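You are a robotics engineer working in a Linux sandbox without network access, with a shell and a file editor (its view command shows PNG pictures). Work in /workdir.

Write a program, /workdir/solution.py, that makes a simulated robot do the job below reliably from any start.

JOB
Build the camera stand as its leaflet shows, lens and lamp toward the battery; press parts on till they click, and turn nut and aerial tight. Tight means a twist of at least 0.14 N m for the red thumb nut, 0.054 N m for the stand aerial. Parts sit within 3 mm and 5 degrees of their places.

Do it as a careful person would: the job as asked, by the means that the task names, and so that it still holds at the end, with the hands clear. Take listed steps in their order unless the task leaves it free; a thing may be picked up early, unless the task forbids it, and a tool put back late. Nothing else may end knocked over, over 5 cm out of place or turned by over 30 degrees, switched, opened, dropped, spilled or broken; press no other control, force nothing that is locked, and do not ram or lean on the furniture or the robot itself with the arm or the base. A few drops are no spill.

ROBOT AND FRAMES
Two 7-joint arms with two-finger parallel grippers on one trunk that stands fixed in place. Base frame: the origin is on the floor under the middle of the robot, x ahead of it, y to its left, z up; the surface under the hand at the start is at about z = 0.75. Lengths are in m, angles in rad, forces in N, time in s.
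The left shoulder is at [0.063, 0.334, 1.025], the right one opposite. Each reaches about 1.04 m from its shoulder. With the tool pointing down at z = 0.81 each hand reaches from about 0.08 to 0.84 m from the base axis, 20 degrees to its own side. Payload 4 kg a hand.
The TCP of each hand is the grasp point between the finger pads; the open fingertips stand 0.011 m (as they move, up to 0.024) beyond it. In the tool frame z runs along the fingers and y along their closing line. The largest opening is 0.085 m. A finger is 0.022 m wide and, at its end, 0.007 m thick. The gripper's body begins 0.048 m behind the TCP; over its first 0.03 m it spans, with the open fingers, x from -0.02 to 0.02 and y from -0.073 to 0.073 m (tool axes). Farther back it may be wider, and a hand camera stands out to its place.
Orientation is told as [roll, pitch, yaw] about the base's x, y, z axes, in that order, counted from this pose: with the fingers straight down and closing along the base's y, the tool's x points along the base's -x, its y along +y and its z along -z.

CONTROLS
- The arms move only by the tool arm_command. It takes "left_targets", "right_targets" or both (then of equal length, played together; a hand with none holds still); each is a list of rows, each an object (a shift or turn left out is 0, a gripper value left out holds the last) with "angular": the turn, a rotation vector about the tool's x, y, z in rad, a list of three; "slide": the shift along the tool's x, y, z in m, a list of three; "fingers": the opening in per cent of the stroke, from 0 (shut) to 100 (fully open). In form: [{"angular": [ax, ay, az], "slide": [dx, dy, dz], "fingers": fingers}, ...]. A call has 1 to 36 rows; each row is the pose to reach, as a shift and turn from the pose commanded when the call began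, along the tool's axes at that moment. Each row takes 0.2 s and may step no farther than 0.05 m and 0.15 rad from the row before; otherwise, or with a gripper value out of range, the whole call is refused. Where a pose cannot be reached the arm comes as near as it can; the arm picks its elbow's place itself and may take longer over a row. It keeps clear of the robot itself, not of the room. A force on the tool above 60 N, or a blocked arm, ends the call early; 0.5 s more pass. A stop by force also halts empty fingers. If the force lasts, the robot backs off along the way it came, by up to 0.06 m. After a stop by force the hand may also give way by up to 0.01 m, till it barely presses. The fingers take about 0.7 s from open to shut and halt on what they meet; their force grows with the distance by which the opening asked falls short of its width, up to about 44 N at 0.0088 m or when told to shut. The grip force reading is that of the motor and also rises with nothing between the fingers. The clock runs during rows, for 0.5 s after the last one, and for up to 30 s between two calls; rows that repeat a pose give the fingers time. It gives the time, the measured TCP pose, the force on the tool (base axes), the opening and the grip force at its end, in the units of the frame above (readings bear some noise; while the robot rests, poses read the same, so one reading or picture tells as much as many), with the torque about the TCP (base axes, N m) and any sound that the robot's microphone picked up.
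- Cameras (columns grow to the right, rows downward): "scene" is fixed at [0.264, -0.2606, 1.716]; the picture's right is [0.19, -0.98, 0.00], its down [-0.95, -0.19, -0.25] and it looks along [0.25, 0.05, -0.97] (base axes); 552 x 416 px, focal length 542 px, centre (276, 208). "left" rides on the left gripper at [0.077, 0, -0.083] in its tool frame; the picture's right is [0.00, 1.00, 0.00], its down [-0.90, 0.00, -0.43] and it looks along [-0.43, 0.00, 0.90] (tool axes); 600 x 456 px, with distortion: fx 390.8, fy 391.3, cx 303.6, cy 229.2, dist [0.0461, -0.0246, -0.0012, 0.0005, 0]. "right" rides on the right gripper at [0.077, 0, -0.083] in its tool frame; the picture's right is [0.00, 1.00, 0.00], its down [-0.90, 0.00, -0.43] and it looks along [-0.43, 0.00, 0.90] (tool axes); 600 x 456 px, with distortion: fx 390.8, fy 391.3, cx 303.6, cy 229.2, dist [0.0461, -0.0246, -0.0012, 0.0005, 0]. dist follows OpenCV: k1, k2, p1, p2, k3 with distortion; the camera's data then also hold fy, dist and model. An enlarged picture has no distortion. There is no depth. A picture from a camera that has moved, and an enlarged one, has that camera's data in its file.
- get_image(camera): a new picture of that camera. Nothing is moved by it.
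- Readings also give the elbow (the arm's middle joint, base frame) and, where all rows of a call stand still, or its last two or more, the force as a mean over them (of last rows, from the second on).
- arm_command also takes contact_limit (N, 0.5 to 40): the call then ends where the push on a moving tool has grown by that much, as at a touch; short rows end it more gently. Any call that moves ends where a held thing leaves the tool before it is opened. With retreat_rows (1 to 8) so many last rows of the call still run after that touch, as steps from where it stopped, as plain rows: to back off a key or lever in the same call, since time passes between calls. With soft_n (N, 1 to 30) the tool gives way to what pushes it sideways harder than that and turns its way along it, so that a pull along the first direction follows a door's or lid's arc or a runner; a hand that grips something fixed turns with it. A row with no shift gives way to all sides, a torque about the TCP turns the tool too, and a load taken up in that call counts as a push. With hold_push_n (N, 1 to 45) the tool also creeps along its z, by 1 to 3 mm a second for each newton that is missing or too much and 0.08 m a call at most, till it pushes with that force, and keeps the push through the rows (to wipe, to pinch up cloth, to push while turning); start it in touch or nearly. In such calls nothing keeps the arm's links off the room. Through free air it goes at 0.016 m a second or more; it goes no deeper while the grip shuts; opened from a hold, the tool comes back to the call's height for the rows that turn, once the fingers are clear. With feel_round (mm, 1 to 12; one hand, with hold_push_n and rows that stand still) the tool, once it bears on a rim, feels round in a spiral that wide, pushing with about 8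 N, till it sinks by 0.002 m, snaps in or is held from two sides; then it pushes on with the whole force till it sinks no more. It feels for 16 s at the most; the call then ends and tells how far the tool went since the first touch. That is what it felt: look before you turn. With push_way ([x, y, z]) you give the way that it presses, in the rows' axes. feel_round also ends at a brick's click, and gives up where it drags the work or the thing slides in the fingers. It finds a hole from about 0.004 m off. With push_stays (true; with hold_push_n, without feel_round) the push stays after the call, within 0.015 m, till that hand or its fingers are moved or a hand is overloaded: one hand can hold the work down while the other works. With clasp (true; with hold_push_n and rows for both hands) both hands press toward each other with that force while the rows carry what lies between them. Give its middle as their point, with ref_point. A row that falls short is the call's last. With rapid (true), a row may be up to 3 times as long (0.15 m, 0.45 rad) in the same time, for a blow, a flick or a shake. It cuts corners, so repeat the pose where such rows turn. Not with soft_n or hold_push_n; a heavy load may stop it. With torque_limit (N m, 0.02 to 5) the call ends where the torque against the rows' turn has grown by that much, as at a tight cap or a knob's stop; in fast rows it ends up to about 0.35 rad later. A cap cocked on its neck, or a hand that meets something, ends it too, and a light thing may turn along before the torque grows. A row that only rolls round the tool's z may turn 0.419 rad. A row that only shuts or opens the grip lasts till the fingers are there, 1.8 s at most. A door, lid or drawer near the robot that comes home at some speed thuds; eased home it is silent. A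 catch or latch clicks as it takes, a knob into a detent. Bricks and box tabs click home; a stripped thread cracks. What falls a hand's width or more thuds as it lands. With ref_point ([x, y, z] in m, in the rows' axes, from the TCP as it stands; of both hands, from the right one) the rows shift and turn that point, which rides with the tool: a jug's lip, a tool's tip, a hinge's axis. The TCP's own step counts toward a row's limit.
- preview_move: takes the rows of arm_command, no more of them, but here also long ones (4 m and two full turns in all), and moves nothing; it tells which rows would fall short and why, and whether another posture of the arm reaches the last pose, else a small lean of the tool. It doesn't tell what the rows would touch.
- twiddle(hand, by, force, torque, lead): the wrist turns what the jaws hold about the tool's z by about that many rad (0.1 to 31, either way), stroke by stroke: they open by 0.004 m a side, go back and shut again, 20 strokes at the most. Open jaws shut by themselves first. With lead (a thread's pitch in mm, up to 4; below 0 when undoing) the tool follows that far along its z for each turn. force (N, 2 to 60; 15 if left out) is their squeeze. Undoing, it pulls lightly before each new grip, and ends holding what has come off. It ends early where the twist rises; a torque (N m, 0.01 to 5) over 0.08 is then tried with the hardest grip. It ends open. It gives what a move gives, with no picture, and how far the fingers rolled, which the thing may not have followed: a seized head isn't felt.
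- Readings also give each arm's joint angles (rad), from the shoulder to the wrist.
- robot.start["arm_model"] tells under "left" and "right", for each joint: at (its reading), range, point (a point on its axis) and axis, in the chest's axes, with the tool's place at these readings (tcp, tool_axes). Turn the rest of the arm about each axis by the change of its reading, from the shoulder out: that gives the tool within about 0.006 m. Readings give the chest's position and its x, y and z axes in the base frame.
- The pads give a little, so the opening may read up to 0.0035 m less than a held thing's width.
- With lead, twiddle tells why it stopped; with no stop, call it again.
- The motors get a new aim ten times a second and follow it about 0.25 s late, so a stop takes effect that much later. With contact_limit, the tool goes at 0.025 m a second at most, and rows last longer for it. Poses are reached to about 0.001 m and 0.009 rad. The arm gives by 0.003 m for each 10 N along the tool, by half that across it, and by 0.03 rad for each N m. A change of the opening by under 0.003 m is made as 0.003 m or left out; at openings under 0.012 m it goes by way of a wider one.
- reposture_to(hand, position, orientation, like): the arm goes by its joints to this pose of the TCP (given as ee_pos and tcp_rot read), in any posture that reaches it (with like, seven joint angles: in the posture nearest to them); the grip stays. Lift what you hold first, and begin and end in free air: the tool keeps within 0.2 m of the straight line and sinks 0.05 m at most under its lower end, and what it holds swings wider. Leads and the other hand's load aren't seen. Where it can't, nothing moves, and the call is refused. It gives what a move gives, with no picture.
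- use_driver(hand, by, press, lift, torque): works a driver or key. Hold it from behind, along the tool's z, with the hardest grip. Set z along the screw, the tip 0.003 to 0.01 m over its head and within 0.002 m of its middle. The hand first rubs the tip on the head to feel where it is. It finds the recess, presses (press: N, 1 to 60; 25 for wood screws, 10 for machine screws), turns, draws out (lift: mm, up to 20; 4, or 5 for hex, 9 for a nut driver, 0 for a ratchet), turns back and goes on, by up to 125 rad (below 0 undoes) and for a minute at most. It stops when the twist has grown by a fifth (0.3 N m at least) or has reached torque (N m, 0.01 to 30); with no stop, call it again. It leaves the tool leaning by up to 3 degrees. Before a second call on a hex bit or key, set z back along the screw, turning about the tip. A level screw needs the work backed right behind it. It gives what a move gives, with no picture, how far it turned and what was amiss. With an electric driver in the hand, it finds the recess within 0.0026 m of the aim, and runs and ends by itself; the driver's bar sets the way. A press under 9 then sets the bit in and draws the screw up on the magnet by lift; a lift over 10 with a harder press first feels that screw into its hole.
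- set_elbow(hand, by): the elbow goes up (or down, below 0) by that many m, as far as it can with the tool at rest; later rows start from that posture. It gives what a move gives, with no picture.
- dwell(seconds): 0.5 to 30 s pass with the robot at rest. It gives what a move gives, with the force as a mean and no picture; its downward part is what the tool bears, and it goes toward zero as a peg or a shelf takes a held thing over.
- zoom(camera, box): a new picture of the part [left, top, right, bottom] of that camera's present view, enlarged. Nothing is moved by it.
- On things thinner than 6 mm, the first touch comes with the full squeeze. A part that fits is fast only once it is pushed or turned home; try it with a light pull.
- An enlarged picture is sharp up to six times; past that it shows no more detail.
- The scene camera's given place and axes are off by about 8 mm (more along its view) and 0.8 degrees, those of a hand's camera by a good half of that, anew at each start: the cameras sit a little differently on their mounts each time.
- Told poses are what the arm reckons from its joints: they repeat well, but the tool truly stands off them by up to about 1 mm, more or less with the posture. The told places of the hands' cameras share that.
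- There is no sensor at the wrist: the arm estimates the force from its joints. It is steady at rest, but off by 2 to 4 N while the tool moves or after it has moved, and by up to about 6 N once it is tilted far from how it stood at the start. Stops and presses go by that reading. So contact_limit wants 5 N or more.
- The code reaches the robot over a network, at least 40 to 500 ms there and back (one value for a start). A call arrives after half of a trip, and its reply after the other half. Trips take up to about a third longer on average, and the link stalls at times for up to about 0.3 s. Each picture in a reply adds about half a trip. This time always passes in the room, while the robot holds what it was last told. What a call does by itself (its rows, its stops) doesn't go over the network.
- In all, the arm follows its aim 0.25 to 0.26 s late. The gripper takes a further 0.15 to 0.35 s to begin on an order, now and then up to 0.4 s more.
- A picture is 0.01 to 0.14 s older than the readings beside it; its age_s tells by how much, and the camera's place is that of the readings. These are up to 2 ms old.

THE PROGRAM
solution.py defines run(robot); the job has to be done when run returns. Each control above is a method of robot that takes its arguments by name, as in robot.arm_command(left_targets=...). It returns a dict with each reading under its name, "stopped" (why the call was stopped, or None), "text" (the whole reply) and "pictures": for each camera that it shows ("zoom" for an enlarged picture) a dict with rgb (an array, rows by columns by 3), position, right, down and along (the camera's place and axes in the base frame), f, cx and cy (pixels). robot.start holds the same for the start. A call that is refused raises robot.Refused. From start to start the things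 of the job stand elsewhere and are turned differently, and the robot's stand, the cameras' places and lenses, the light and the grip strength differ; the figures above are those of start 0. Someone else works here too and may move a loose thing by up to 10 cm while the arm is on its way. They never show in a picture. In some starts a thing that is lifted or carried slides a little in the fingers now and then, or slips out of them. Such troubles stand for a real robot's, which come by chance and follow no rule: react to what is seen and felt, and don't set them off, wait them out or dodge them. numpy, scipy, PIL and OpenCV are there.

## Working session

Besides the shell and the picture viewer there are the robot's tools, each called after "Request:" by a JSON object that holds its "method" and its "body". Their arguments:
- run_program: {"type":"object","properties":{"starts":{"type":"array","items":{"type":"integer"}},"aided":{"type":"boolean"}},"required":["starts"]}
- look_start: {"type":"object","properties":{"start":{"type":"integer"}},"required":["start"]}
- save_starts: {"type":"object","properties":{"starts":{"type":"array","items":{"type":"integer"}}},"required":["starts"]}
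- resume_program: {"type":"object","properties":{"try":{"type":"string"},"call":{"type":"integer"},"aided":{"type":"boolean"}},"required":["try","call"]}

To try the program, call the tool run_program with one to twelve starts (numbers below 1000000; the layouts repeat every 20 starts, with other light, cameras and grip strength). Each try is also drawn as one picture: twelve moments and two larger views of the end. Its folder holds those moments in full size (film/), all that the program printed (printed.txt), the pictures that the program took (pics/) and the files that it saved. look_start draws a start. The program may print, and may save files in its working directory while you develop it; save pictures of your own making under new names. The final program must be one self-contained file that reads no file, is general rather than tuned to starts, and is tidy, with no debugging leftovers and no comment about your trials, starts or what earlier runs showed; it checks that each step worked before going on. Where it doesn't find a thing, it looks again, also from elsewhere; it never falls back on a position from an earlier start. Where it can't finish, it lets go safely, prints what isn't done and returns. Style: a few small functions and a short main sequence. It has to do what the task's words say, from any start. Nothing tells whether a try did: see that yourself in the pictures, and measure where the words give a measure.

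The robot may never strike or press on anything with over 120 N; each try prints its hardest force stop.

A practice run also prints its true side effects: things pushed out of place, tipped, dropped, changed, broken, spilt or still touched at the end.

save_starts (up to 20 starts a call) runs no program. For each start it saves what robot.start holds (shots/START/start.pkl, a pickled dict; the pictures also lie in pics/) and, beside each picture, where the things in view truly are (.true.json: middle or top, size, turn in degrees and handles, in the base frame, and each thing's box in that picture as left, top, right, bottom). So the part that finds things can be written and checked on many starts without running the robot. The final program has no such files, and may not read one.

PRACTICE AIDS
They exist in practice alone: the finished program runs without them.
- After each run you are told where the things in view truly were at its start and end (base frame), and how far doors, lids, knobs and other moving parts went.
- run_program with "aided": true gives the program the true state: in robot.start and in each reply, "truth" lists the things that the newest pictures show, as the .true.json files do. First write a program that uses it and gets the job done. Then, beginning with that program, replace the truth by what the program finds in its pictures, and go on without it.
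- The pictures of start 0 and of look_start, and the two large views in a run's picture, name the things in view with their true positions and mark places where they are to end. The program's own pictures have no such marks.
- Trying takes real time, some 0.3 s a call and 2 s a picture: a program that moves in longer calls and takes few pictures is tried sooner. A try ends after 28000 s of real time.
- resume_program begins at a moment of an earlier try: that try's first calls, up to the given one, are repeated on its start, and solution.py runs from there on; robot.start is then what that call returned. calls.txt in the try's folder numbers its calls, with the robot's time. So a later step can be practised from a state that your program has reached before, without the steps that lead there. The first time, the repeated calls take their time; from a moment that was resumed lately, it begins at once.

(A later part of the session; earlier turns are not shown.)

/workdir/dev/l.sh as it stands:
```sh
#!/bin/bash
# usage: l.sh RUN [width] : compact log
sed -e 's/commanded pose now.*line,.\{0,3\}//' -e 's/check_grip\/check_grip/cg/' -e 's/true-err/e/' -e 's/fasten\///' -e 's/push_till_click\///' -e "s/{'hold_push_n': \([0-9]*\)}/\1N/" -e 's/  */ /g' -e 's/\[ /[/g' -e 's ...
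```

Request:
{"method": "run_program", "body": {"starts": [5,6,7,8,11,14], "aided": true}}

```text
start 5: the program ran to its end; ended at 1645 s after 499 calls; force stops 0; side effects: none; picture: runs/041_start5/film.png
truly, at the start (base frame, m): stand foot middle [0.525, -0.266, 0.77], turned -85.0 degrees; stand bridge middle [0.565, -0.562, 0.759], turned 4.0 degrees; lamp filter middle [0.615, -0.075, 0.781], turned 0.0 degrees; stand battery middle [0.483, -0.442, 0.758], turned -30.0 degrees; stand aerial middle [0.555, -0.075, 0.791], turned -90.0 degrees; stand column middle [0.529, -0.379, 0.805], turned -99.0 degrees; red thumb nut middle [0.658, -0.336, 0.757], turned 29.0 degrees; stand camera middle [0.689, -0.183, 0.768], turned -126.0 degrees; stand lamp middle [0.392, -0.472, 0.766], turned 25.0 degrees; plug-in microphone middle [0.66, -0.017, 0.759], turned -44.0 degrees; thumb nut middle [0.46, 0.05, 0.757], turned -90.0 degrees; contact board middle [0.605, 0.05, 0.754], turned 0.0 degrees; battery cell middle [0.69, 0.119, 0.786], turned -90.0 degrees; battery cell middle [0.69, 0.152, 0.786], turned -90.0 degrees; pack base middle [0.565, 0.2, 0.8], turned -90.0 degrees; battery cell middle [0.69, 0.184, 0.786], turned -90.0 degrees
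truly, at the end (base frame, m): stand foot middle [0.526, -0.266, 0.77], turned -84.0 degrees; stand bridge middle [0.546, -0.265, 0.865], turned -84.0 degrees; lamp filter middle [0.537, -0.323, 0.904], turned -86.0 degrees; stand battery middle [0.491, -0.27, 0.794], turned -84.0 degrees; stand aerial middle [0.497, -0.328, 0.808], turned 32.0 degrees; stand column middle [0.546, -0.264, 0.825], turned -84.0 degrees; red thumb nut middle [0.546, -0.264, 0.872], turned 26.0 degrees; stand camera middle [0.537, -0.207, 0.889], turned -84.0 degrees; stand lamp middle [0.548, -0.323, 0.891], turned -85.0 degrees; plug-in microphone middle [0.54, -0.207, 0.929], turned 106.0 degrees; pack cover middle [0.48, 0.2, 0.754], turned -90.0 degrees; pack base middle [0.565, 0.2, 0.8], turned -90.0 degrees
The camera does not click on this shoe, so the bridge has to be turned round.
The camera stand is built.
END t 1645.1 elbow 144 calls 386 pics 114 real 1756

start 6: the program ran to its end; ended at 1669 s after 489 calls; force stops 0; side effects: none; picture: runs/041_start6/film.png
truly, at the start (base frame, m): stand foot middle [0.525, -0.29, 0.77], turned -90.0 degrees; stand bridge middle [0.626, -0.149, 0.759], turned 27.0 degrees; lamp filter middle [0.615, -0.075, 0.781], turned 0.0 degrees; stand battery middle [0.401, -0.275, 0.758], turned -44.0 degrees; stand aerial middle [0.555, -0.075, 0.791], turned -90.0 degrees; stand column middle [0.55, -0.451, 0.805], turned -94.0 degrees; red thumb nut middle [0.639, -0.476, 0.757], turned 131.0 degrees; stand camera middle [0.308, -0.256, 0.768], turned 173.0 degrees; stand lamp middle [0.454, -0.41, 0.766], turned 93.0 degrees; plug-in microphone middle [0.611, -0.352, 0.758], turned -121.0 degrees; thumb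 nut middle [0.46, 0.05, 0.757], turned -90.0 degrees; pack cover middle [0.48, 0.2, 0.754], turned -90.0 degrees; contact board middle [0.605, 0.05, 0.754], turned 0.0 degrees; pack base middle [0.565, 0.2, 0.8], turned -90.0 degrees
truly, at the end (base frame, m): stand foot middle [0.525, -0.29, 0.77], turned -91.0 degrees; stand bridge middle [0.545, -0.291, 0.865], turned -92.0 degrees; lamp filter middle [0.528, -0.348, 0.904], turned -92.0 degrees; stand battery middle [0.489, -0.29, 0.795], turned -91.0 degrees; stand aerial middle [0.488, -0.348, 0.808], turned 8.0 degrees; stand column middle [0.545, -0.29, 0.825], turned -91.0 degrees; red thumb nut middle [0.545, -0.29, 0.872], turned 139.0 degrees; stand camera middle [0.543, -0.233, 0.889], turned -91.0 degrees; stand lamp middle [0.538, -0.348, 0.891], turned -92.0 degrees; plug-in microphone middle [0.547, -0.233, 0.929], turned 128.0 degrees; cell spacer middle [0.605, 0.35, 0.755], turned 0.0 degrees; pack cover middle [0.48, 0.2, 0.754], turned -90.0 degrees; pack base middle [0.565, 0.2, 0.8], turned -90.0 degrees
The camera does not click on this shoe, so the bridge has to be turned round.
The camera stand is built.
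END t 1669.2 elbow 199 calls 372 pics 118 real 1683

start 7: the program ran to its end; ended at 1723 s after 530 calls; force stops 0; side effects: none; picture: runs/041_start7/film.png
truly, at the start (base frame, m): stand foot middle [0.537, -0.359, 0.77], turned 96.0 degrees; stand bridge middle [0.393, -0.219, 0.759], turned 116.0 degrees; lamp filter middle [0.615, -0.075, 0.781], turned 0.0 degrees; stand battery middle [0.389, -0.491, 0.758], turned -93.0 degrees; stand aerial middle [0.555, -0.075, 0.791], turned -90.0 degrees; stand column middle [0.672, -0.358, 0.805], turned -62.0 degrees; red thumb nut middle [0.568, -0.156, 0.757], turned 118.0 degrees; stand camera middle [0.338, -0.406, 0.768], turned -130.0 degrees; stand lamp middle [0.66, -0.477, 0.766], turned 27.0 degrees; plug-in microphone middle [0.534, -0.201, 0.759], turned -72.0 degrees; thumb nut middle [0.46, 0.05, 0.757], turned -90.0 degrees; contact board middle [0.605, 0.05, 0.754], turned 0.0 degrees; battery cell middle [0.69, 0.119, 0.786], turned -90.0 degrees; battery cell middle [0.69, 0.152, 0.786], turned -90.0 degrees; pack base middle [0.565, 0.2, 0.8], turned -90.0 degrees; battery cell middle [0.69, 0.184, 0.786], turned -90.0 degrees
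truly, at the end (base frame, m): stand foot middle [0.536, -0.361, 0.77], turned 103.0 degrees; stand bridge middle [0.516, -0.365, 0.865], turned 103.0 degrees; lamp filter middle [0.517, -0.305, 0.904], turned 105.0 degrees; stand battery middle [0.571, -0.353, 0.794], turned 103.0 degrees; stand aerial middle [0.557, -0.296, 0.808], turned -142.0 degrees; stand column middle [0.516, -0.366, 0.825], turned 103.0 degrees; red thumb nut middle [0.516, -0.366, 0.872], turned -99.0 degrees; stand camera middle [0.532, -0.421, 0.889], turned 103.0 degrees; stand lamp middle [0.506, -0.308, 0.891], turned 105.0 degrees; plug-in microphone middle [0.529, -0.422, 0.929], turned 75.0 degrees; cell spacer middle [0.605, 0.35, 0.755], turned 0.0 degrees; pack cover middle [0.48, 0.2, 0.754], turned -90.0 degrees; pack base middle [0.565, 0.2, 0.8], turned -90.0 degrees
The camera does not click on this shoe, so the bridge has to be turned round.
Trouble: the bridge is not where it was.
The camera stand is built.
END t 1722.9 elbow 143 calls 401 pics 134 real 1793

start 8: the program ran to its end; ended at 945 s after 350 calls; force stops 0; side effects: none; picture: runs/041_start8/film.png
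truly, at the start (base frame, m): stand foot middle [0.366, -0.348, 0.77], turned 114.0 degrees; stand bridge middle [0.647, -0.073, 0.759], turned -168.0 degrees; lamp filter middle [0.615, -0.125, 0.781], turned 0.0 degrees; stand battery middle [0.667, -0.42, 0.758], turned -14.0 degrees; stand aerial middle [0.555, -0.125, 0.791], turned -90.0 degrees; stand column middle [0.682, -0.331, 0.805], turned -107.0 degrees; red thumb nut middle [0.575, -0.478, 0.757], turned 16.0 degrees; stand camera middle [0.55, -0.286, 0.768], turned 158.0 degrees; stand lamp middle [0.498, -0.496, 0.766], turned -174.0 degrees; plug-in microphone middle [0.392, -0.227, 0.758], turned 154.0 degrees; thumb nut middle [0.46, 0.0, 0.757], turned -90.0 degrees; pack cover middle [0.48, 0.15, 0.754], turned -90.0 degrees; contact board middle [0.605, 0.0, 0.754], turned 0.0 degrees; pack base middle [0.565, 0.15, 0.8], turned -90.0 degrees; battery cell middle [0.69, 0.069, 0.786], turned -90.0 degrees; battery cell middle [0.69, 0.102, 0.786], turned -90.0 degrees
truly, at the end (base frame, m): stand foot middle [0.365, -0.348, 0.77], turned 112.0 degrees; stand bridge middle [0.346, -0.355, 0.865], turned 112.0 degrees; lamp filter middle [0.338, -0.296, 0.904], turned 114.0 degrees; stand battery middle [0.398, -0.334, 0.794], turned 112.0 degrees; stand aerial middle [0.377, -0.281, 0.808], turned -132.0 degrees; stand column middle [0.346, -0.356, 0.825], turned 112.0 degrees; red thumb nut middle [0.346, -0.356, 0.872], turned -179.0 degrees; stand camera middle [0.372, -0.408, 0.889], turned 112.0 degrees; stand lamp middle [0.328, -0.3, 0.891], turned 113.0 degrees; plug-in microphone middle [0.368, -0.409, 0.929], turned 88.0 degrees; cell spacer middle [0.605, 0.3, 0.755],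 turned 0.0 degrees
The camera stand is built.
END t 944.8 elbow 181 calls 266 pics 85 real 1012

start 11: the program ran to its end; ended at 1848 s after 761 calls; force stops 0; side effects: none; picture: runs/041_start11/film.png
truly, at the start (base frame, m): stand foot middle [0.638, -0.3, 0.77], turned 7.0 degrees; stand bridge middle [0.402, -0.28, 0.759], turned -89.0 degrees; lamp filter middle [0.615, -0.075, 0.781], turned 0.0 degrees; stand battery middle [0.703, -0.42, 0.758], turned -158.0 degrees; stand aerial middle [0.555, -0.075, 0.791], turned -90.0 degrees; stand column middle [0.618, -0.436, 0.805], turned -88.0 degrees; red thumb nut middle [0.687, -0.149, 0.757], turned 65.0 degrees; stand camera middle [0.5, -0.158, 0.768], turned 128.0 degrees; stand lamp middle [0.451, -0.465, 0.766], turned 171.0 degrees; plug-in microphone middle [0.649, -0.212, 0.759], turned 154.0 degrees; thumb nut middle [0.46, 0.05, 0.757], turned -90.0 degrees; pack cover middle [0.48, 0.2, 0.754], turned -90.0 degrees; contact board middle [0.605, 0.05, 0.754], turned 0.0 degrees; pack base middle [0.565, 0.2, 0.8], turned -90.0 degrees; battery cell middle [0.69, 0.119, 0.786], turned -90.0 degrees; battery cell middle [0.69, 0.152, 0.786], turned -90.0 degrees
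truly, at the end (base frame, m): stand foot middle [0.638, -0.3, 0.77], turned 7.0 degrees; stand bridge middle [0.402, -0.28, 0.759], turned -89.0 degrees; lamp filter middle [0.615, -0.075, 0.781], turned 0.0 degrees; stand battery middle [0.703, -0.42, 0.758], turned -158.0 degrees; stand aerial middle [0.555, -0.075, 0.791], turned -90.0 degrees; stand column middle [0.618, -0.436, 0.805], turned -88.0 degrees; red thumb nut middle [0.687, -0.149, 0.757], turned 65.0 degrees; stand camera middle [0.5, -0.158, 0.768], turned 128.0 degrees; stand lamp middle [0.451, -0.465, 0.766], turned 171.0 degrees; plug-in microphone middle [0.651, -0.213, 0.758], turned -159.0 degrees; cell spacer middle [0.605, 0.35, 0.755], turned 0.0 degrees; pack cover middle [0.48, 0.2, 0.754], turned -90.0 degrees; pack base middle [0.565, 0.2, 0.8], turned -90.0 degrees
Trouble: the fingers missed the microphone.
Trouble: the fingers missed the microphone.
Trouble: the fingers missed the microphone.
Trouble: the fingers missed the microphone.
Trouble: the fingers missed the microphone.
Trouble: the fingers missed the microphone.
Trouble: the fingers missed the microphone.
Trouble: the fingers missed the microphone.
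Trouble: the fingers missed the microphone.
Trouble: the fingers missed the microphone.
Trouble: the fingers missed the microphone.
Trouble: the fingers missed the microphone.
Trouble: the fingers missed the microphone.
Trouble: the fingers missed the microphone.
Trouble: the fingers missed the microphone.
Trouble: the fingers missed the microphone.
Trouble: the fingers missed the microphone.
Trouble: the fingers missed the microphone.
Trouble: the fingers missed the microphone.
Trouble: the fingers missed the microphone.
Not done: battery, aerial, column, bridge, nut, camera, lamp, filter, microphone.
END t 1848.3 elbow 171 calls 517 pics 302 real 1553

start 14: the program ran to its end; ended at 1052 s after 354 calls; force stops 0; side effects: none; picture: runs/041_start14/film.png
truly, at the start (base frame, m): stand foot middle [0.521, -0.264, 0.77], turned -73.0 degrees; stand bridge middle [0.631, -0.347, 0.759], turned -88.0 degrees; lamp filter middle [0.615, -0.075, 0.781], turned 0.0 degrees; stand battery middle [0.409, -0.053, 0.758], turned 75.0 degrees; stand aerial middle [0.555, -0.075, 0.791], turned -90.0 degrees; stand column middle [0.612, -0.473, 0.805], turned -114.0 degrees; red thumb nut middle [0.362, -0.343, 0.757], turned 162.0 degrees; stand camera middle [0.526, -0.439, 0.768], turned 60.0 degrees; stand lamp middle [0.517, -0.521, 0.766], turned 12.0 degrees; plug-in microphone middle [0.493, -0.123, 0.758], turned -121.0 degrees; thumb nut middle [0.46, 0.05, 0.757], turned -90.0 degrees; contact board middle [0.605, 0.05, 0.754], turned 0.0 degrees; pack cover middle [0.48, 0.2, 0.754], turned -90.0 degrees; camera stand leaflet middle [0.781, -0.315, 0.883], turned -94.0 degrees; pack base middle [0.565, 0.2, 0.8], turned -90.0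 degrees
truly, at the end (base frame, m): stand foot middle [0.521, -0.263, 0.77], turned -73.0 degrees; stand bridge middle [0.54, -0.258, 0.865], turned -74.0 degrees; lamp filter middle [0.541, -0.318, 0.904], turned -75.0 degrees; stand battery middle [0.486, -0.274, 0.795], turned -72.0 degrees; stand aerial middle [0.503, -0.329, 0.808], turned 34.0 degrees; stand column middle [0.54, -0.258, 0.825], turned -73.0 degrees; red thumb nut middle [0.54, -0.258, 0.872], turned -169.0 degrees; stand camera middle [0.521, -0.203, 0.889], turned -74.0 degrees; stand lamp middle [0.552, -0.315, 0.891], turned -75.0 degrees; plug-in microphone middle [0.524, -0.202, 0.929], turned 169.0 degrees; cell spacer middle [0.605, 0.35, 0.755], turned 0.0 degrees; pack cover middle [0.48, 0.2, 0.754], turned -90.0 degrees; pack base middle [0.565, 0.2, 0.8], turned -90.0 degrees
The camera stand is built.
END t 1052.3 elbow 164 calls 268 pics 87 real 1046
```

```bash
cd /workdir && ls && wc -l src/*.py && dev/l.sh 041_start11 200 | head -80
```

```text
dev
mk.sh
pics
runs
shots
solution.py
src
src_old
src_old2
src_old3
start0
tmp
   70 src/1_geometry.py
  126 src/2_shapes.py
  160 src/3_sight.py
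  207 src/4_search.py
  181 src/5_arm.py
  207 src/6_plan.py
  199 src/7_bench.py
  336 src/8_job.py
 1486 total
-- mark 0 t5.9 real 4
 t7 take_stock [453.5 -452.8 1079.7] F [0. -1.1 -0.9] w 85.1 
 see#0 take_stock/survey/calibrate stand [0.1 -0.2 0.] [0. 0. -0.] 0.58 e [-0.1 0.4 0.] 
 see#1 take_stock/survey/calibrate stand [0. 0. 0.] [-0. 0. 0.] 0.86 e [-0. 0.4 0.] 
 see#2 take_stock/survey/check_seat battery [0.2 -1.3 -1.6] [-2.4 3.2 -3.8] 0.26 e [-59. 84.7 34.3] 
 see#3 take_stock/survey/check_seat aerial [-1.4 3.9 0.2] [3.9 0.3 -0.2] 0.15 e [143.6 -251.6 16.5] 
 see#4 take_stock/survey/check_seat column [1. 0.3 0.7] [-0.9 1.1 2.3] 0.19 e [19.1 157.8 20.2] 
 survey t72 # [5] wall -690.0 missing [] moved {} off {'microphone': 4}
 inspect#15 microphone 1 [0.75, 0.28, 0.17, 0.11] [1.1 1.2] up [-1. -0. 0.1]
== microphone t90 move price 11.1 grip 21/39 *9 slant 0 0 [622.5 -198.7 754.4] -> [615.2 -153.6 754.4]
 see#16 take/sight microphone [-0. -0.3 -0.1] [-0.3 0. 0.] 0.81 e [0.2 -0.2 -0.4] 
Trouble: the fingers missed the microphone.
-- mark 1 t111.3 real 123
 t113 take_stock [630.4 -202.1 841.2] F [-0.6 1. 0.7] w 39.1 
 see#17 take_stock/survey/check_seat battery [0.5 0.8 -0.9] [-1.9 1.5 1.5] 0.23 e [-59.7 86.5 35.1] 
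 see#18 take_stock/survey/check_seat aerial [5.4 0.5 -2.6] [1.7 -2.5 -0.4] 0.14 e [148.7 -253. 13.7] 
 see#19 take_stock/survey/check_seat column [-1.8 0.9 -0.5] [0.3 0.7 -0.4] 0.2 e [16.1 156.7 19.] 
 survey t161 # [20] wall -690.0 missing [] moved {} off {'microphone': 4}
 inspect#30 microphone 1 [0.71, 0.25, 0.24, 0.13] [2.1 2.5] up [-1. -0. 0.1]
== microphone t180 move price 11.4 grip 21/39 *9 slant 0 0 [621.4 -201.1 754.4] -> [615.2 -153.6 754.4]
 see#31 take/sight microphone [-0. 1. -0.1] [1.4 -0. -0.2] 0.79 e [-0.1 -0. -0.4] 
Trouble: the fingers missed the microphone.
-- mark 2 t204.8 real 203
 t206 take_stock [629.1 -204.9 840.7] F [-0.7 -0.3 0.1] w 39.1 
 see#32 take_stock/survey/check_seat battery [0.8 -0.3 -0.9] [-3.6 2.9 -6.2] 0.24 e [-58.7 86.1 35.] 
 see#33 take_stock/survey/check_seat aerial [4.7 1.7 -2.5] [1.3 -1.8 0.] 0.15 e [148.2 -251.5 13.8] 
 see#34 take_stock/survey/check_seat column [-2. 0.6 0.5] [-0.3 1.8 2.9] 0.19 e [16.7 157.1 20.] 
 survey t254 # [35] wall -690.0 missing [] moved {} off {'microphone': 4}
 inspect#45 microphone 1 [0.8, 0.25, 0.25, 0.14] [0.8 1.5] up [-1. -0. 0.1]
== microphone t273 move price 11.1 grip 21/39 *9 slant 0 0 [622.2 -199.4 754.4] -> [615.2 -153.6 754.4]
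 see#46 take/sight microphone [-0. -0.5 -0.1] [0. 0. -0.] 0.81 e [-0.5 -0.7 -0.4] 
Trouble: the fingers missed the microphone.
-- mark 3 t299.4 real 283
 t301 take_stock [630. -203.3 841.] F [-0.5 -2.8 1.1] w 39.1 
 see#47 take_stock/survey/check_seat battery [0.1 -0.5 -2.] [-3.3 2.7 -4.9] 0.24 e [-59.6 85.8 34.] 
 see#48 take_stock/survey/check_seat aerial [4.5 1.2 -1.8] [1.6 -1.7 0.1] 0.17 e [148. -252.3 14.5] 
 see#49 take_stock/survey/check_seat column [-1. 0.3 -3.2] [-0.5 -0.2 0.6] 0.2 e [15.8 156.9 16.3] 
 survey t348 # [50] wall -690.0 missing [] moved {} off {'microphone': 5}
 inspect#60 microphone 1 [0.7, 0.25, 0.23, 0.11] [2. 2.7] up [-1. 0. 0.1]
== microphone t366 move price 11.4 grip 21/39 *9 slant 0 0 [621.7 -200.6 754.4] -> [615.2 -153.6 754.4]
 see#61 take/sight microphone [-0. 1. -0.3] [1.4 0. -0.2] 0.77 e [-0.4 -0.3 0.6] 
Trouble: the fingers missed the microphone.
-- mark 4 t389.4 real 358
 t391 take_stock [630.3 -203.7 841.1] F [-1.8 -0.4 2.1] w 39.6 
 see#62 take_stock/survey/check_seat battery [1.2 -0.4 -2.5] [-2.3 2.6 -6.9] 0.24 e [-58.5 85.5 33.5] 
 see#63 take_stock/survey/check_seat aerial [4.2 1.8 -2.2] [2.3 0.3 -0.1] 0.14 e [149.1 -252. 14.2] 
 see#64 take_stock/survey/check_seat column [0.2 -0.8 -2.3] [-1.6 0.5 -2.3] 0.21 e [17.8 157.1 17.2] 
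 survey t439 # [65] wall -690.0 missing [] moved {} off {'microphone': 5}
 inspect#75 microphone 1 [0.67, 0.25, 0.24, 0.12] [1.9 2.4] up [-1. -0. 0.1]
== microphone t457 move price 11.4 grip 21/39 *9 slant 0 0 [621.5 -201. 754.4] -> [615.2 -153.6 754.4]
 see#76 take/sight microphone [-0. 1. -0.1] [1.4 0. -0.2] 0.76 e [-0.4 -0.6 0.6] 
Trouble: the fingers missed the microphone.
-- mark 5 t480.9 real 432
 t482 take_stock [629.8 -203.7 841.] F [-0.3 -0.5 1.3] w 39.6 
 see#77 take_stock/survey/check_seat battery [1.2 -0.6 -1.6] [-2.4 2.9 -6.] 0.24 e [-58.3 85.3 34.3] 
 see#78 take_stock/survey/check_seat aerial [4.1 0.4 -1.1] [2.7 0. -0.2] 0.13 e [149.1 -253.7 15.2] 
 see#79 take_stock/survey/check_seat column [0.9 0.3 -1.] [-0.5 -1.1 -0.3] 0.19 e [16.9 157. 18.5] 
 survey t530 # [80] wall -690.0 missing [] moved {} off {'microphone': 5}
 inspect#90 microphone 1 [0.7, 0.26, 0.24, 0.13] [1.8 2.3] up [-1. 0. 0.1]
== microphone t548 move price 11.1 grip 21/39 *9 slant 0 0 [621.7 -200.2 754.4] -> [615.2 -153.6 754.4]
 see#91 take/sight microphone [0.1 1.1 0.4] [1.2 0. -0.2] 0.77 e [0.1 -0.5 0.6] 
Trouble: the fingers missed the microphone.
-- mark 6 t571.3 real 507
 t573 take_stock [631. -203.2 840.6] F [-1.2 -2.2 3.2] w 39.1 
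 see#92 take_stock/survey/check_seat battery [0.2 0.7 -2.5] [-1.3 1.8 -4.2] 0.19 e [-59.8 85.9 33.5] 
 see#93 take_stock/survey/check_seat aerial [5.1 1. -2.] [-0.5 -4.5 -0.1] 0.17 e [146.8 -251.4 14.2] 
 see#94 take_stock/survey/check_seat column [1. 0.4 -3.1] [-0.1 -0.7 -0.7] 0.18 e [17.4 156.7 16.4] 
 survey t621 # [95] wall -690.0 missing [] moved {} off {'microphone': 5}
 inspect#105 microphone 1 [0.79, 0.27, 0.25, 0.14] [0.9 1.1] up [-1. -0. 0.1]
== microphone t640 move price 11.1 grip 21/39 *9 slant 0 0 [622.4 -199.7 754.4] -> [615.2 -153.6 754.4]
 see#106 take/sight microphone [-0. 0.3 -0.2] [-0.1 0. 0.] 0.8 e [-0.1 -0.3 0.6] 
Trouble: the fingers missed the microphone.
-- mark 7 t663.2 real 583
 t664 take_stock [630. -203.5 841.] F [-0.8 -1.3 -0.1] w 39.6 
 see#107 take_stock/survey/check_seat battery [2.5 -0.8 -5.] [-4.9 1.1 -1.7] 0.25 e [-57.8 86.2 30.9] 
 see#108 take_stock/survey/check_seat aerial [4.1 0.7 -1.8] [1.5 0.9 -0.] 0.15 e [149.6 -252.7 14.5] 
 see#109 take_stock/survey/check_seat column [0.7 0.1 1.2] [-1.5 0.4 -1.2] 0.16 e [18.1 157.7 20.7] 
 survey t713 # [110] wall -690.0 missing [] moved {} off {'microphone': 5}
 inspect#120 microphone 1 [0.72, 0.24, 0.24, 0.13] [2. 2.5] up [-1. -0. 0.1]
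== microphone t730 move price 11.1 grip 21/39 *9 slant 0 0 [622.3 -199.7 754.4] -> [615.2 -153.6 754.4]
```

```bash
cd /workdir && cat src/8_*.py
```

```text
# ---------------------------------------------------------------- handling the parts

def holds(arm, grip):
    return max(grip.width - 6, 2) < arm.opening < grip.width + 3


def unscrew(arm, name, grip):
    """Turns a gripped part back until it is off its thread."""
    (lead, torque, _), height, rolled = THREADS[name], arm.tool[2, 3], 0
    for _ in range(8):
        rolled += arm.twiddle(-12, lead, 2 * torque)[0]
        if holds(arm, grip):
            return
        arm.rise(height + lead * rolled / 2 / np.pi - arm.tool[2, 3])
    raise Trouble(f"the {name} does not come off")


def take(bench, name, grip):
    """Closes the fingers on a part, notes how it sits between them, and lifts it off the stand if it is on there."""
    arm = bench.arm
    arm.open(grip.opening)
    bench.travel(bench.place(name) @ grip.pose @ BACK_OFF)
    tool = bench.sight(name) @ grip.pose
    arm.move(tool @ BACK_OFF)
    if arm.feel(tool, stride=15, limit=8) and gap(arm.tool, tool)[0] > 2:
        arm.move(arm.tool @ BACK_OFF)
        raise Trouble(f"something is in the way at the {name}")
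    arm.trim(tool)
    arm.open(0)
    if not holds(arm, grip):
        arm.open(grip.opening)
        arm.move(arm.tool @ BACK_OFF)
        raise Trouble(f"the fingers missed the {name}")
    x, _, z = (inv(tool) @ arm.tool)[:3, 3]
    if name in bench.mounted and name in THREADS:
        unscrew(arm, name, grip)
    bench.load, bench.grip, bench.misses = name, grip._replace(pose=grip.pose @ at(x, 0, z)), 0
    if bench.things.pop(name, None) is None:
        bench.mount(name, None)
        arm.feel(at(z=SEATS[name].entry + 5) @ arm.tool, stride=5, limit=10)


def release(bench):
    bench.arm.open(bench.grip.opening)
    bench.load = None
    bench.arm.move(bench.arm.tool @ BACK_OFF)


def let_go(bench):
    """Lowers the load onto a free place until it touches, whichever way it hangs in the fingers."""
    arm = bench.arm
    spot = bench.ground().spots(arm.tool[:3, 3])[0]
    bench.travel(pose(spot[:3, 3] + [0, 0, 130], turn_of(arm.tool)))
    arm.feel(at(z=-125) @ arm.tool, stride=5, limit=6)
    release(bench)


def check_grip(bench):
    """Looks whether the load has slid in the fingers and allows for that. False if that calls for a new plan."""
    arm, name, T = bench.arm, bench.load, bench.place(bench.load)
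    if not holds(arm, bench.grip):
        raise Trouble(f"the {name} has left the fingers")
    view = arm.close_up(corners(name, T), 15)
    seen, found = held_pose(view, SHAPES[name], T, arm.tool @ at(z=12))
    near = max(gap(seen, T)) < 8
    if found < (SEEN if near else 0.7):
        let_go(bench)
        raise Trouble(f"the {name} was not in the fingers as it should be")
    if view.apart(corners(name, T), corners(name, seen)) > 1.2:
        bench.grip = bench.grip._replace(pose=inv(seen) @ arm.tool)
    return near


def put_down(bench, target):
    """Sets the load on the table."""
    arm, name = bench.arm, bench.load
    bench.travel(at(z=35) @ target @ bench.grip.pose)
    if not check_grip(bench):
        return
    arm.move(at(z=14) @ target @ bench.grip.pose)
    arm.feel(at(z=-5) @ target @ bench.grip.pose, limit=6)
    if bench.place(name)[2, 3] - target[2, 3] > 7 or not holds(arm, bench.grip):
        arm.rise(20)
        raise Trouble(f"the {name} did not come down on the table")
    bench.things[name] = target
    release(bench)


def insert(bench, target):
    """Lowers the load into its seat, feeling round for the way in if it meets the rim."""
    arm, name, seat = bench.arm, bench.load, SEATS[bench.load]
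    turned = inv(bench.seat(name)) @ target
    bench.travel(at(z=seat.entry + 25) @ target @ bench.grip.pose)
    mouth = apply(target, np.c_[rect(40, 40), [0, seat.entry] * 2])
    if not any([bench.glance("foot"), seat.parent != "foot" and bench.glance(seat.parent, mouth)]):
        raise Trouble(f"the {seat.parent} is not where it was")
    if not check_grip(bench):
        return
    target = bench.seat(name) @ turned
    arm.move(at(z=seat.entry + 5) @ target @ bench.grip.pose)
    arm.trim(at(z=seat.entry + 5) @ target @ bench.grip.pose)
    arm.clicked = False
    arm.feel(at(z=-4) @ target @ bench.grip.pose)
    if bench.place(name)[2, 3] - target[2, 3] > seat.touch + 2 and holds(arm, bench.grip):
        arm.push(10, lean=0, feel_round=3)
    if not (arm.clicked or (bench.place(name)[2, 3] - target[2, 3] < seat.touch + 2.5 and holds(arm, bench.grip))):
        arm.rise(seat.entry + 20)
        bench.misses += 1
        bench.grip = bench.grip._replace(mounts=bench.misses < 2)
        raise Trouble(f"the {name} did not go into its seat")
    bench.mount(name, bench.mounted[seat.parent] @ seat.pose)
    bench.seated = name


def push_till_click(arm, most):
    """Pushes harder and harder until it clicks, and eases off again."""
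    forces = [force for force in (10, 16, 22, 28, 34, 40, 45) if force <= most and not arm.clicked]
    for force in forces:
        arm.push(force)
        if arm.clicked or force == forces[-1]:
            return arm.push(2)


def from_above(bench, place, turns, opening):
    """Takes the hand over a place, in the easiest of the turns; gives the pose that has the fingertips there."""
    tools = np.array([place @ at(z=fingertip(opening)) @ rz(turn) @ DOWN for turn in turns])
    tool = tools[(bench.ground().hand_price(at(z=3) @ tools, opening) + reach_price(bench.reach, tools)).argmin()]
    bench.travel(at(z=40) @ tool)
    return tool


def press(bench, name):
    """Presses on a part's top with the shut fingers."""
    arm = bench.arm
    tool = from_above(bench, bench.place(name) @ at(z=SHAPES[name].corners[:, 2].max()), SEATS[name].holds, 0)
    tool = inv(bench.place(name)) @ tool
    tool = bench.sight(name) @ tool
    arm.open(0)
    arm.move(at(z=12) @ tool)
    arm.feel(at(z=-11) @ tool, stride=3, limit=6)
    on_top = -8 < arm.tool[2, 3] - tool[2, 3] < 5
    if on_top:
        push_till_click(arm, 45)
    arm.rise(60)
    if not on_top:
        raise Trouble(f"the {name} does not sit right")


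def screw(bench, name):
    """Turns a part about its axis until the twist has risen and a further try gets it no farther."""
    arm, (lead, torque, least), rolled = bench.arm, THREADS[name], 0
    centred = at(*bench.things["stand"][:2] @ bench.mounted[name][:, 3] - arm.tool[:2, 3]) @ upright(arm.tool)
    if gap(arm.tool, centred)[0] > 1.8 or gap(arm.tool, centred)[1] > 2:
        arm.open(bench.grip.width + 10)
        arm.move(centred)
    for _ in range(8):
        turn, stopped = arm.twiddle(20, lead, torque)
        rolled += turn
        if stopped and turn < 0.3:
            return rolled > least
        if not stopped and rolled > least + 20:
            break
    return False


def fasten(bench, name):
    """Makes a seated part fast and lets it go. If that fails, the part will be lifted off and seated anew."""
    arm, fast, bench.seated = bench.arm, True, None
    if name in THREADS:
        fast = screw(bench, name)
    if bench.load:
        push_till_click(arm, CLICKS.get(name, 0))
        release(bench)
    if name in CLICKS:
        if not arm.clicked:
            press(bench, name)
        fast, arm.clicked = arm.clicked, False
    else:
        bench.look_from(bench.outlook(name, bench.place(name), []))
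        bench.sight(name)
    if fast:
        bench.done += 1
    elif name == "camera":
        print("The camera does not click on this shoe, so the bridge has to be turned round.")
        bench.mount("bridge", bench.mounted["bridge"] @ rz(180))
        bench.done = ORDER.index("bridge")
    else:
        raise Trouble(f"the {name} is not fast")


def straighten(bench):
    """If the bridge stands askew within its play, pinches the microphone at its true place to line the head up."""
    arm = bench.arm
    for _ in range(2):
        bench.look_from(bench.outlook("bridge", bench.place("bridge"), []))
        ends = [(inv(bench.things["stand"]) @ T)[1, 3] for T in (bench.sight("camera"), bench.sight("lamp"))]
        if np.ptp(ends) < 3:
            return
        arm.open(45)
        tool = from_above(bench, bench.things["stand"] @ BUILT["microphone"] @ at(z=46), (0, 180), 45)
        arm.move(tool)
        arm.trim(tool)
        arm.open(0)
        arm.open(45)
        arm.rise(60)


# ---------------------------------------------------------------- the job

def starts(bench, name, ground):
    """The priced grips with which a part's next move can begin."""
    if name == bench.load:
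        return [(bench.grip, 0)]
    if name in bench.mounted:
        return takings(ground, bench.reach, name, bench.place(name), mounted=True)
    if name not in bench.things:
        raise Trouble(f"the {name} is not to be seen")
    if name not in bench.inspected:
        bench.inspect(name)
    return takings(ground, bench.reach, name, bench.things[name])


def plan(bench, name, *without):
    ground = bench.ground(name, *without)
    grips_now = starts(bench, name, ground)
    seats = [bench.seat(name) @ rz(turn) for turn in SEATS[name].turns]
    return move_on(ground, bench.reach, name, bench.place(name), grips_now, seats)


def carry(bench, name, move):
    if not bench.load:
        take(bench, name, move.grip)
    (insert if move.final else put_down)(bench, move.target)


def set_aside(bench, name):
    """Moves a part to a free place, well away from where the stand will grow."""
    grips_now = starts(bench, name, bench.ground(name))
    ground = bench.ground(name, built=[part for part in ORDER if part != name])
    move = move_aside(ground, bench.reach, name, bench.place(name), grips_now)
    if move:
        return carry(bench, name, move)
    if bench.load:
        let_go(bench)
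    raise Trouble(f"there is no good way to set the {name} aside")


def hemmed_in(bench):
    """The loose parts that would be hard to get at once the stand has grown."""
    def price(name, built):
        grips_then = takings(bench.ground(name, *built, built=built), bench.reach, name, bench.things[name])
        return min([price for _, price in grips_then], default=np.inf)

    return [name for number, name in enumerate(ORDER)
            if name in bench.things and price(name, ORDER[:number]) > price(name, ()) + 4]


def culprit(bench, name):
    """The loose part that keeps another from being mounted."""
    ends = np.array([bench.seat(name)[:3, 3], middle(name, bench.place(name))])
    others = [other for other in bench.things if other in ORDER and other != name]
    others.sort(key=lambda other: np.linalg.norm(ends - middle(other, bench.things[other]), axis=1).min())
    for other in others[:3]:
        if plan(bench, name, other):
            return other
    raise Trouble(f"there is no way to mount the {name}")


def take_stock(bench):
    """Looks over the table anew and clears the room round the stand."""
    bench.arm.call("dwell", seconds=1)
    if bench.load in bench.mounted:
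        release(bench)
    if bench.load and not holds(bench.arm, bench.grip):
        bench.load = None
    bench.survey()
    for name in hemmed_in(bench):
        if not bench.load:
            set_aside(bench, name)


def step(bench):
    """Does the one thing that is due next."""
    name = ORDER[bench.done]
    too_early = [part for part in ORDER[bench.done + 1:] if part in bench.mounted]
    if name == bench.seated or (name in CLICKS and name in bench.mounted and bench.arm.clicked):
        fasten(bench, name)
    elif bench.doubtful:
        take_stock(bench)
    elif bench.load not in (None, name):
        set_aside(bench, bench.load)
    elif too_early:
        set_aside(bench, too_early[-1])
    elif move := plan(bench, name):
        carry(bench, name, move)
    else:
        set_aside(bench, bench.load or culprit(bench, name))


def get_ready(robot, bench):
    """Parks the left hand and brings the right arm into a posture that leaves its wrist room to turn."""
    Arm(robot, "left").move(at(380, 420, 1100) @ DOWN)
    bench.arm.rise(OVERVIEW[2, 3] - bench.arm.tool[2, 3])
    if bench.arm.reading("joint angles")[6] > 0:
        bench.arm.reposture(OVERVIEW, bench.reach.posture(OVERVIEW))


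def withdraw(bench):
    """Lets go of whatever is still held and takes the hand clear."""
    if bench.load:
        let_go(bench)
    bench.look_from(OVERVIEW)


def attempt(action, *arguments):
    """Whether the action went through without trouble."""
    try:
        action(*arguments)
        return True
    except Trouble as trouble:
        print(f"Trouble: {trouble}.")
        return False


def run(robot):
    bench, steps, troubles = Bench(robot), 0, 0
    attempt(get_ready, robot, bench)
    while bench.done < len(ORDER) and steps < 150 and troubles < 20:
        steps += 1
        if not attempt(step, bench):
            bench.doubtful, troubles = True, troubles + 1
    left = ORDER[bench.done:]
    if not left:
        attempt(straighten, bench)
    attempt(withdraw, bench)
    print(f"Not done: {', '.join(left)}." if left else "The camera stand is built.")
```

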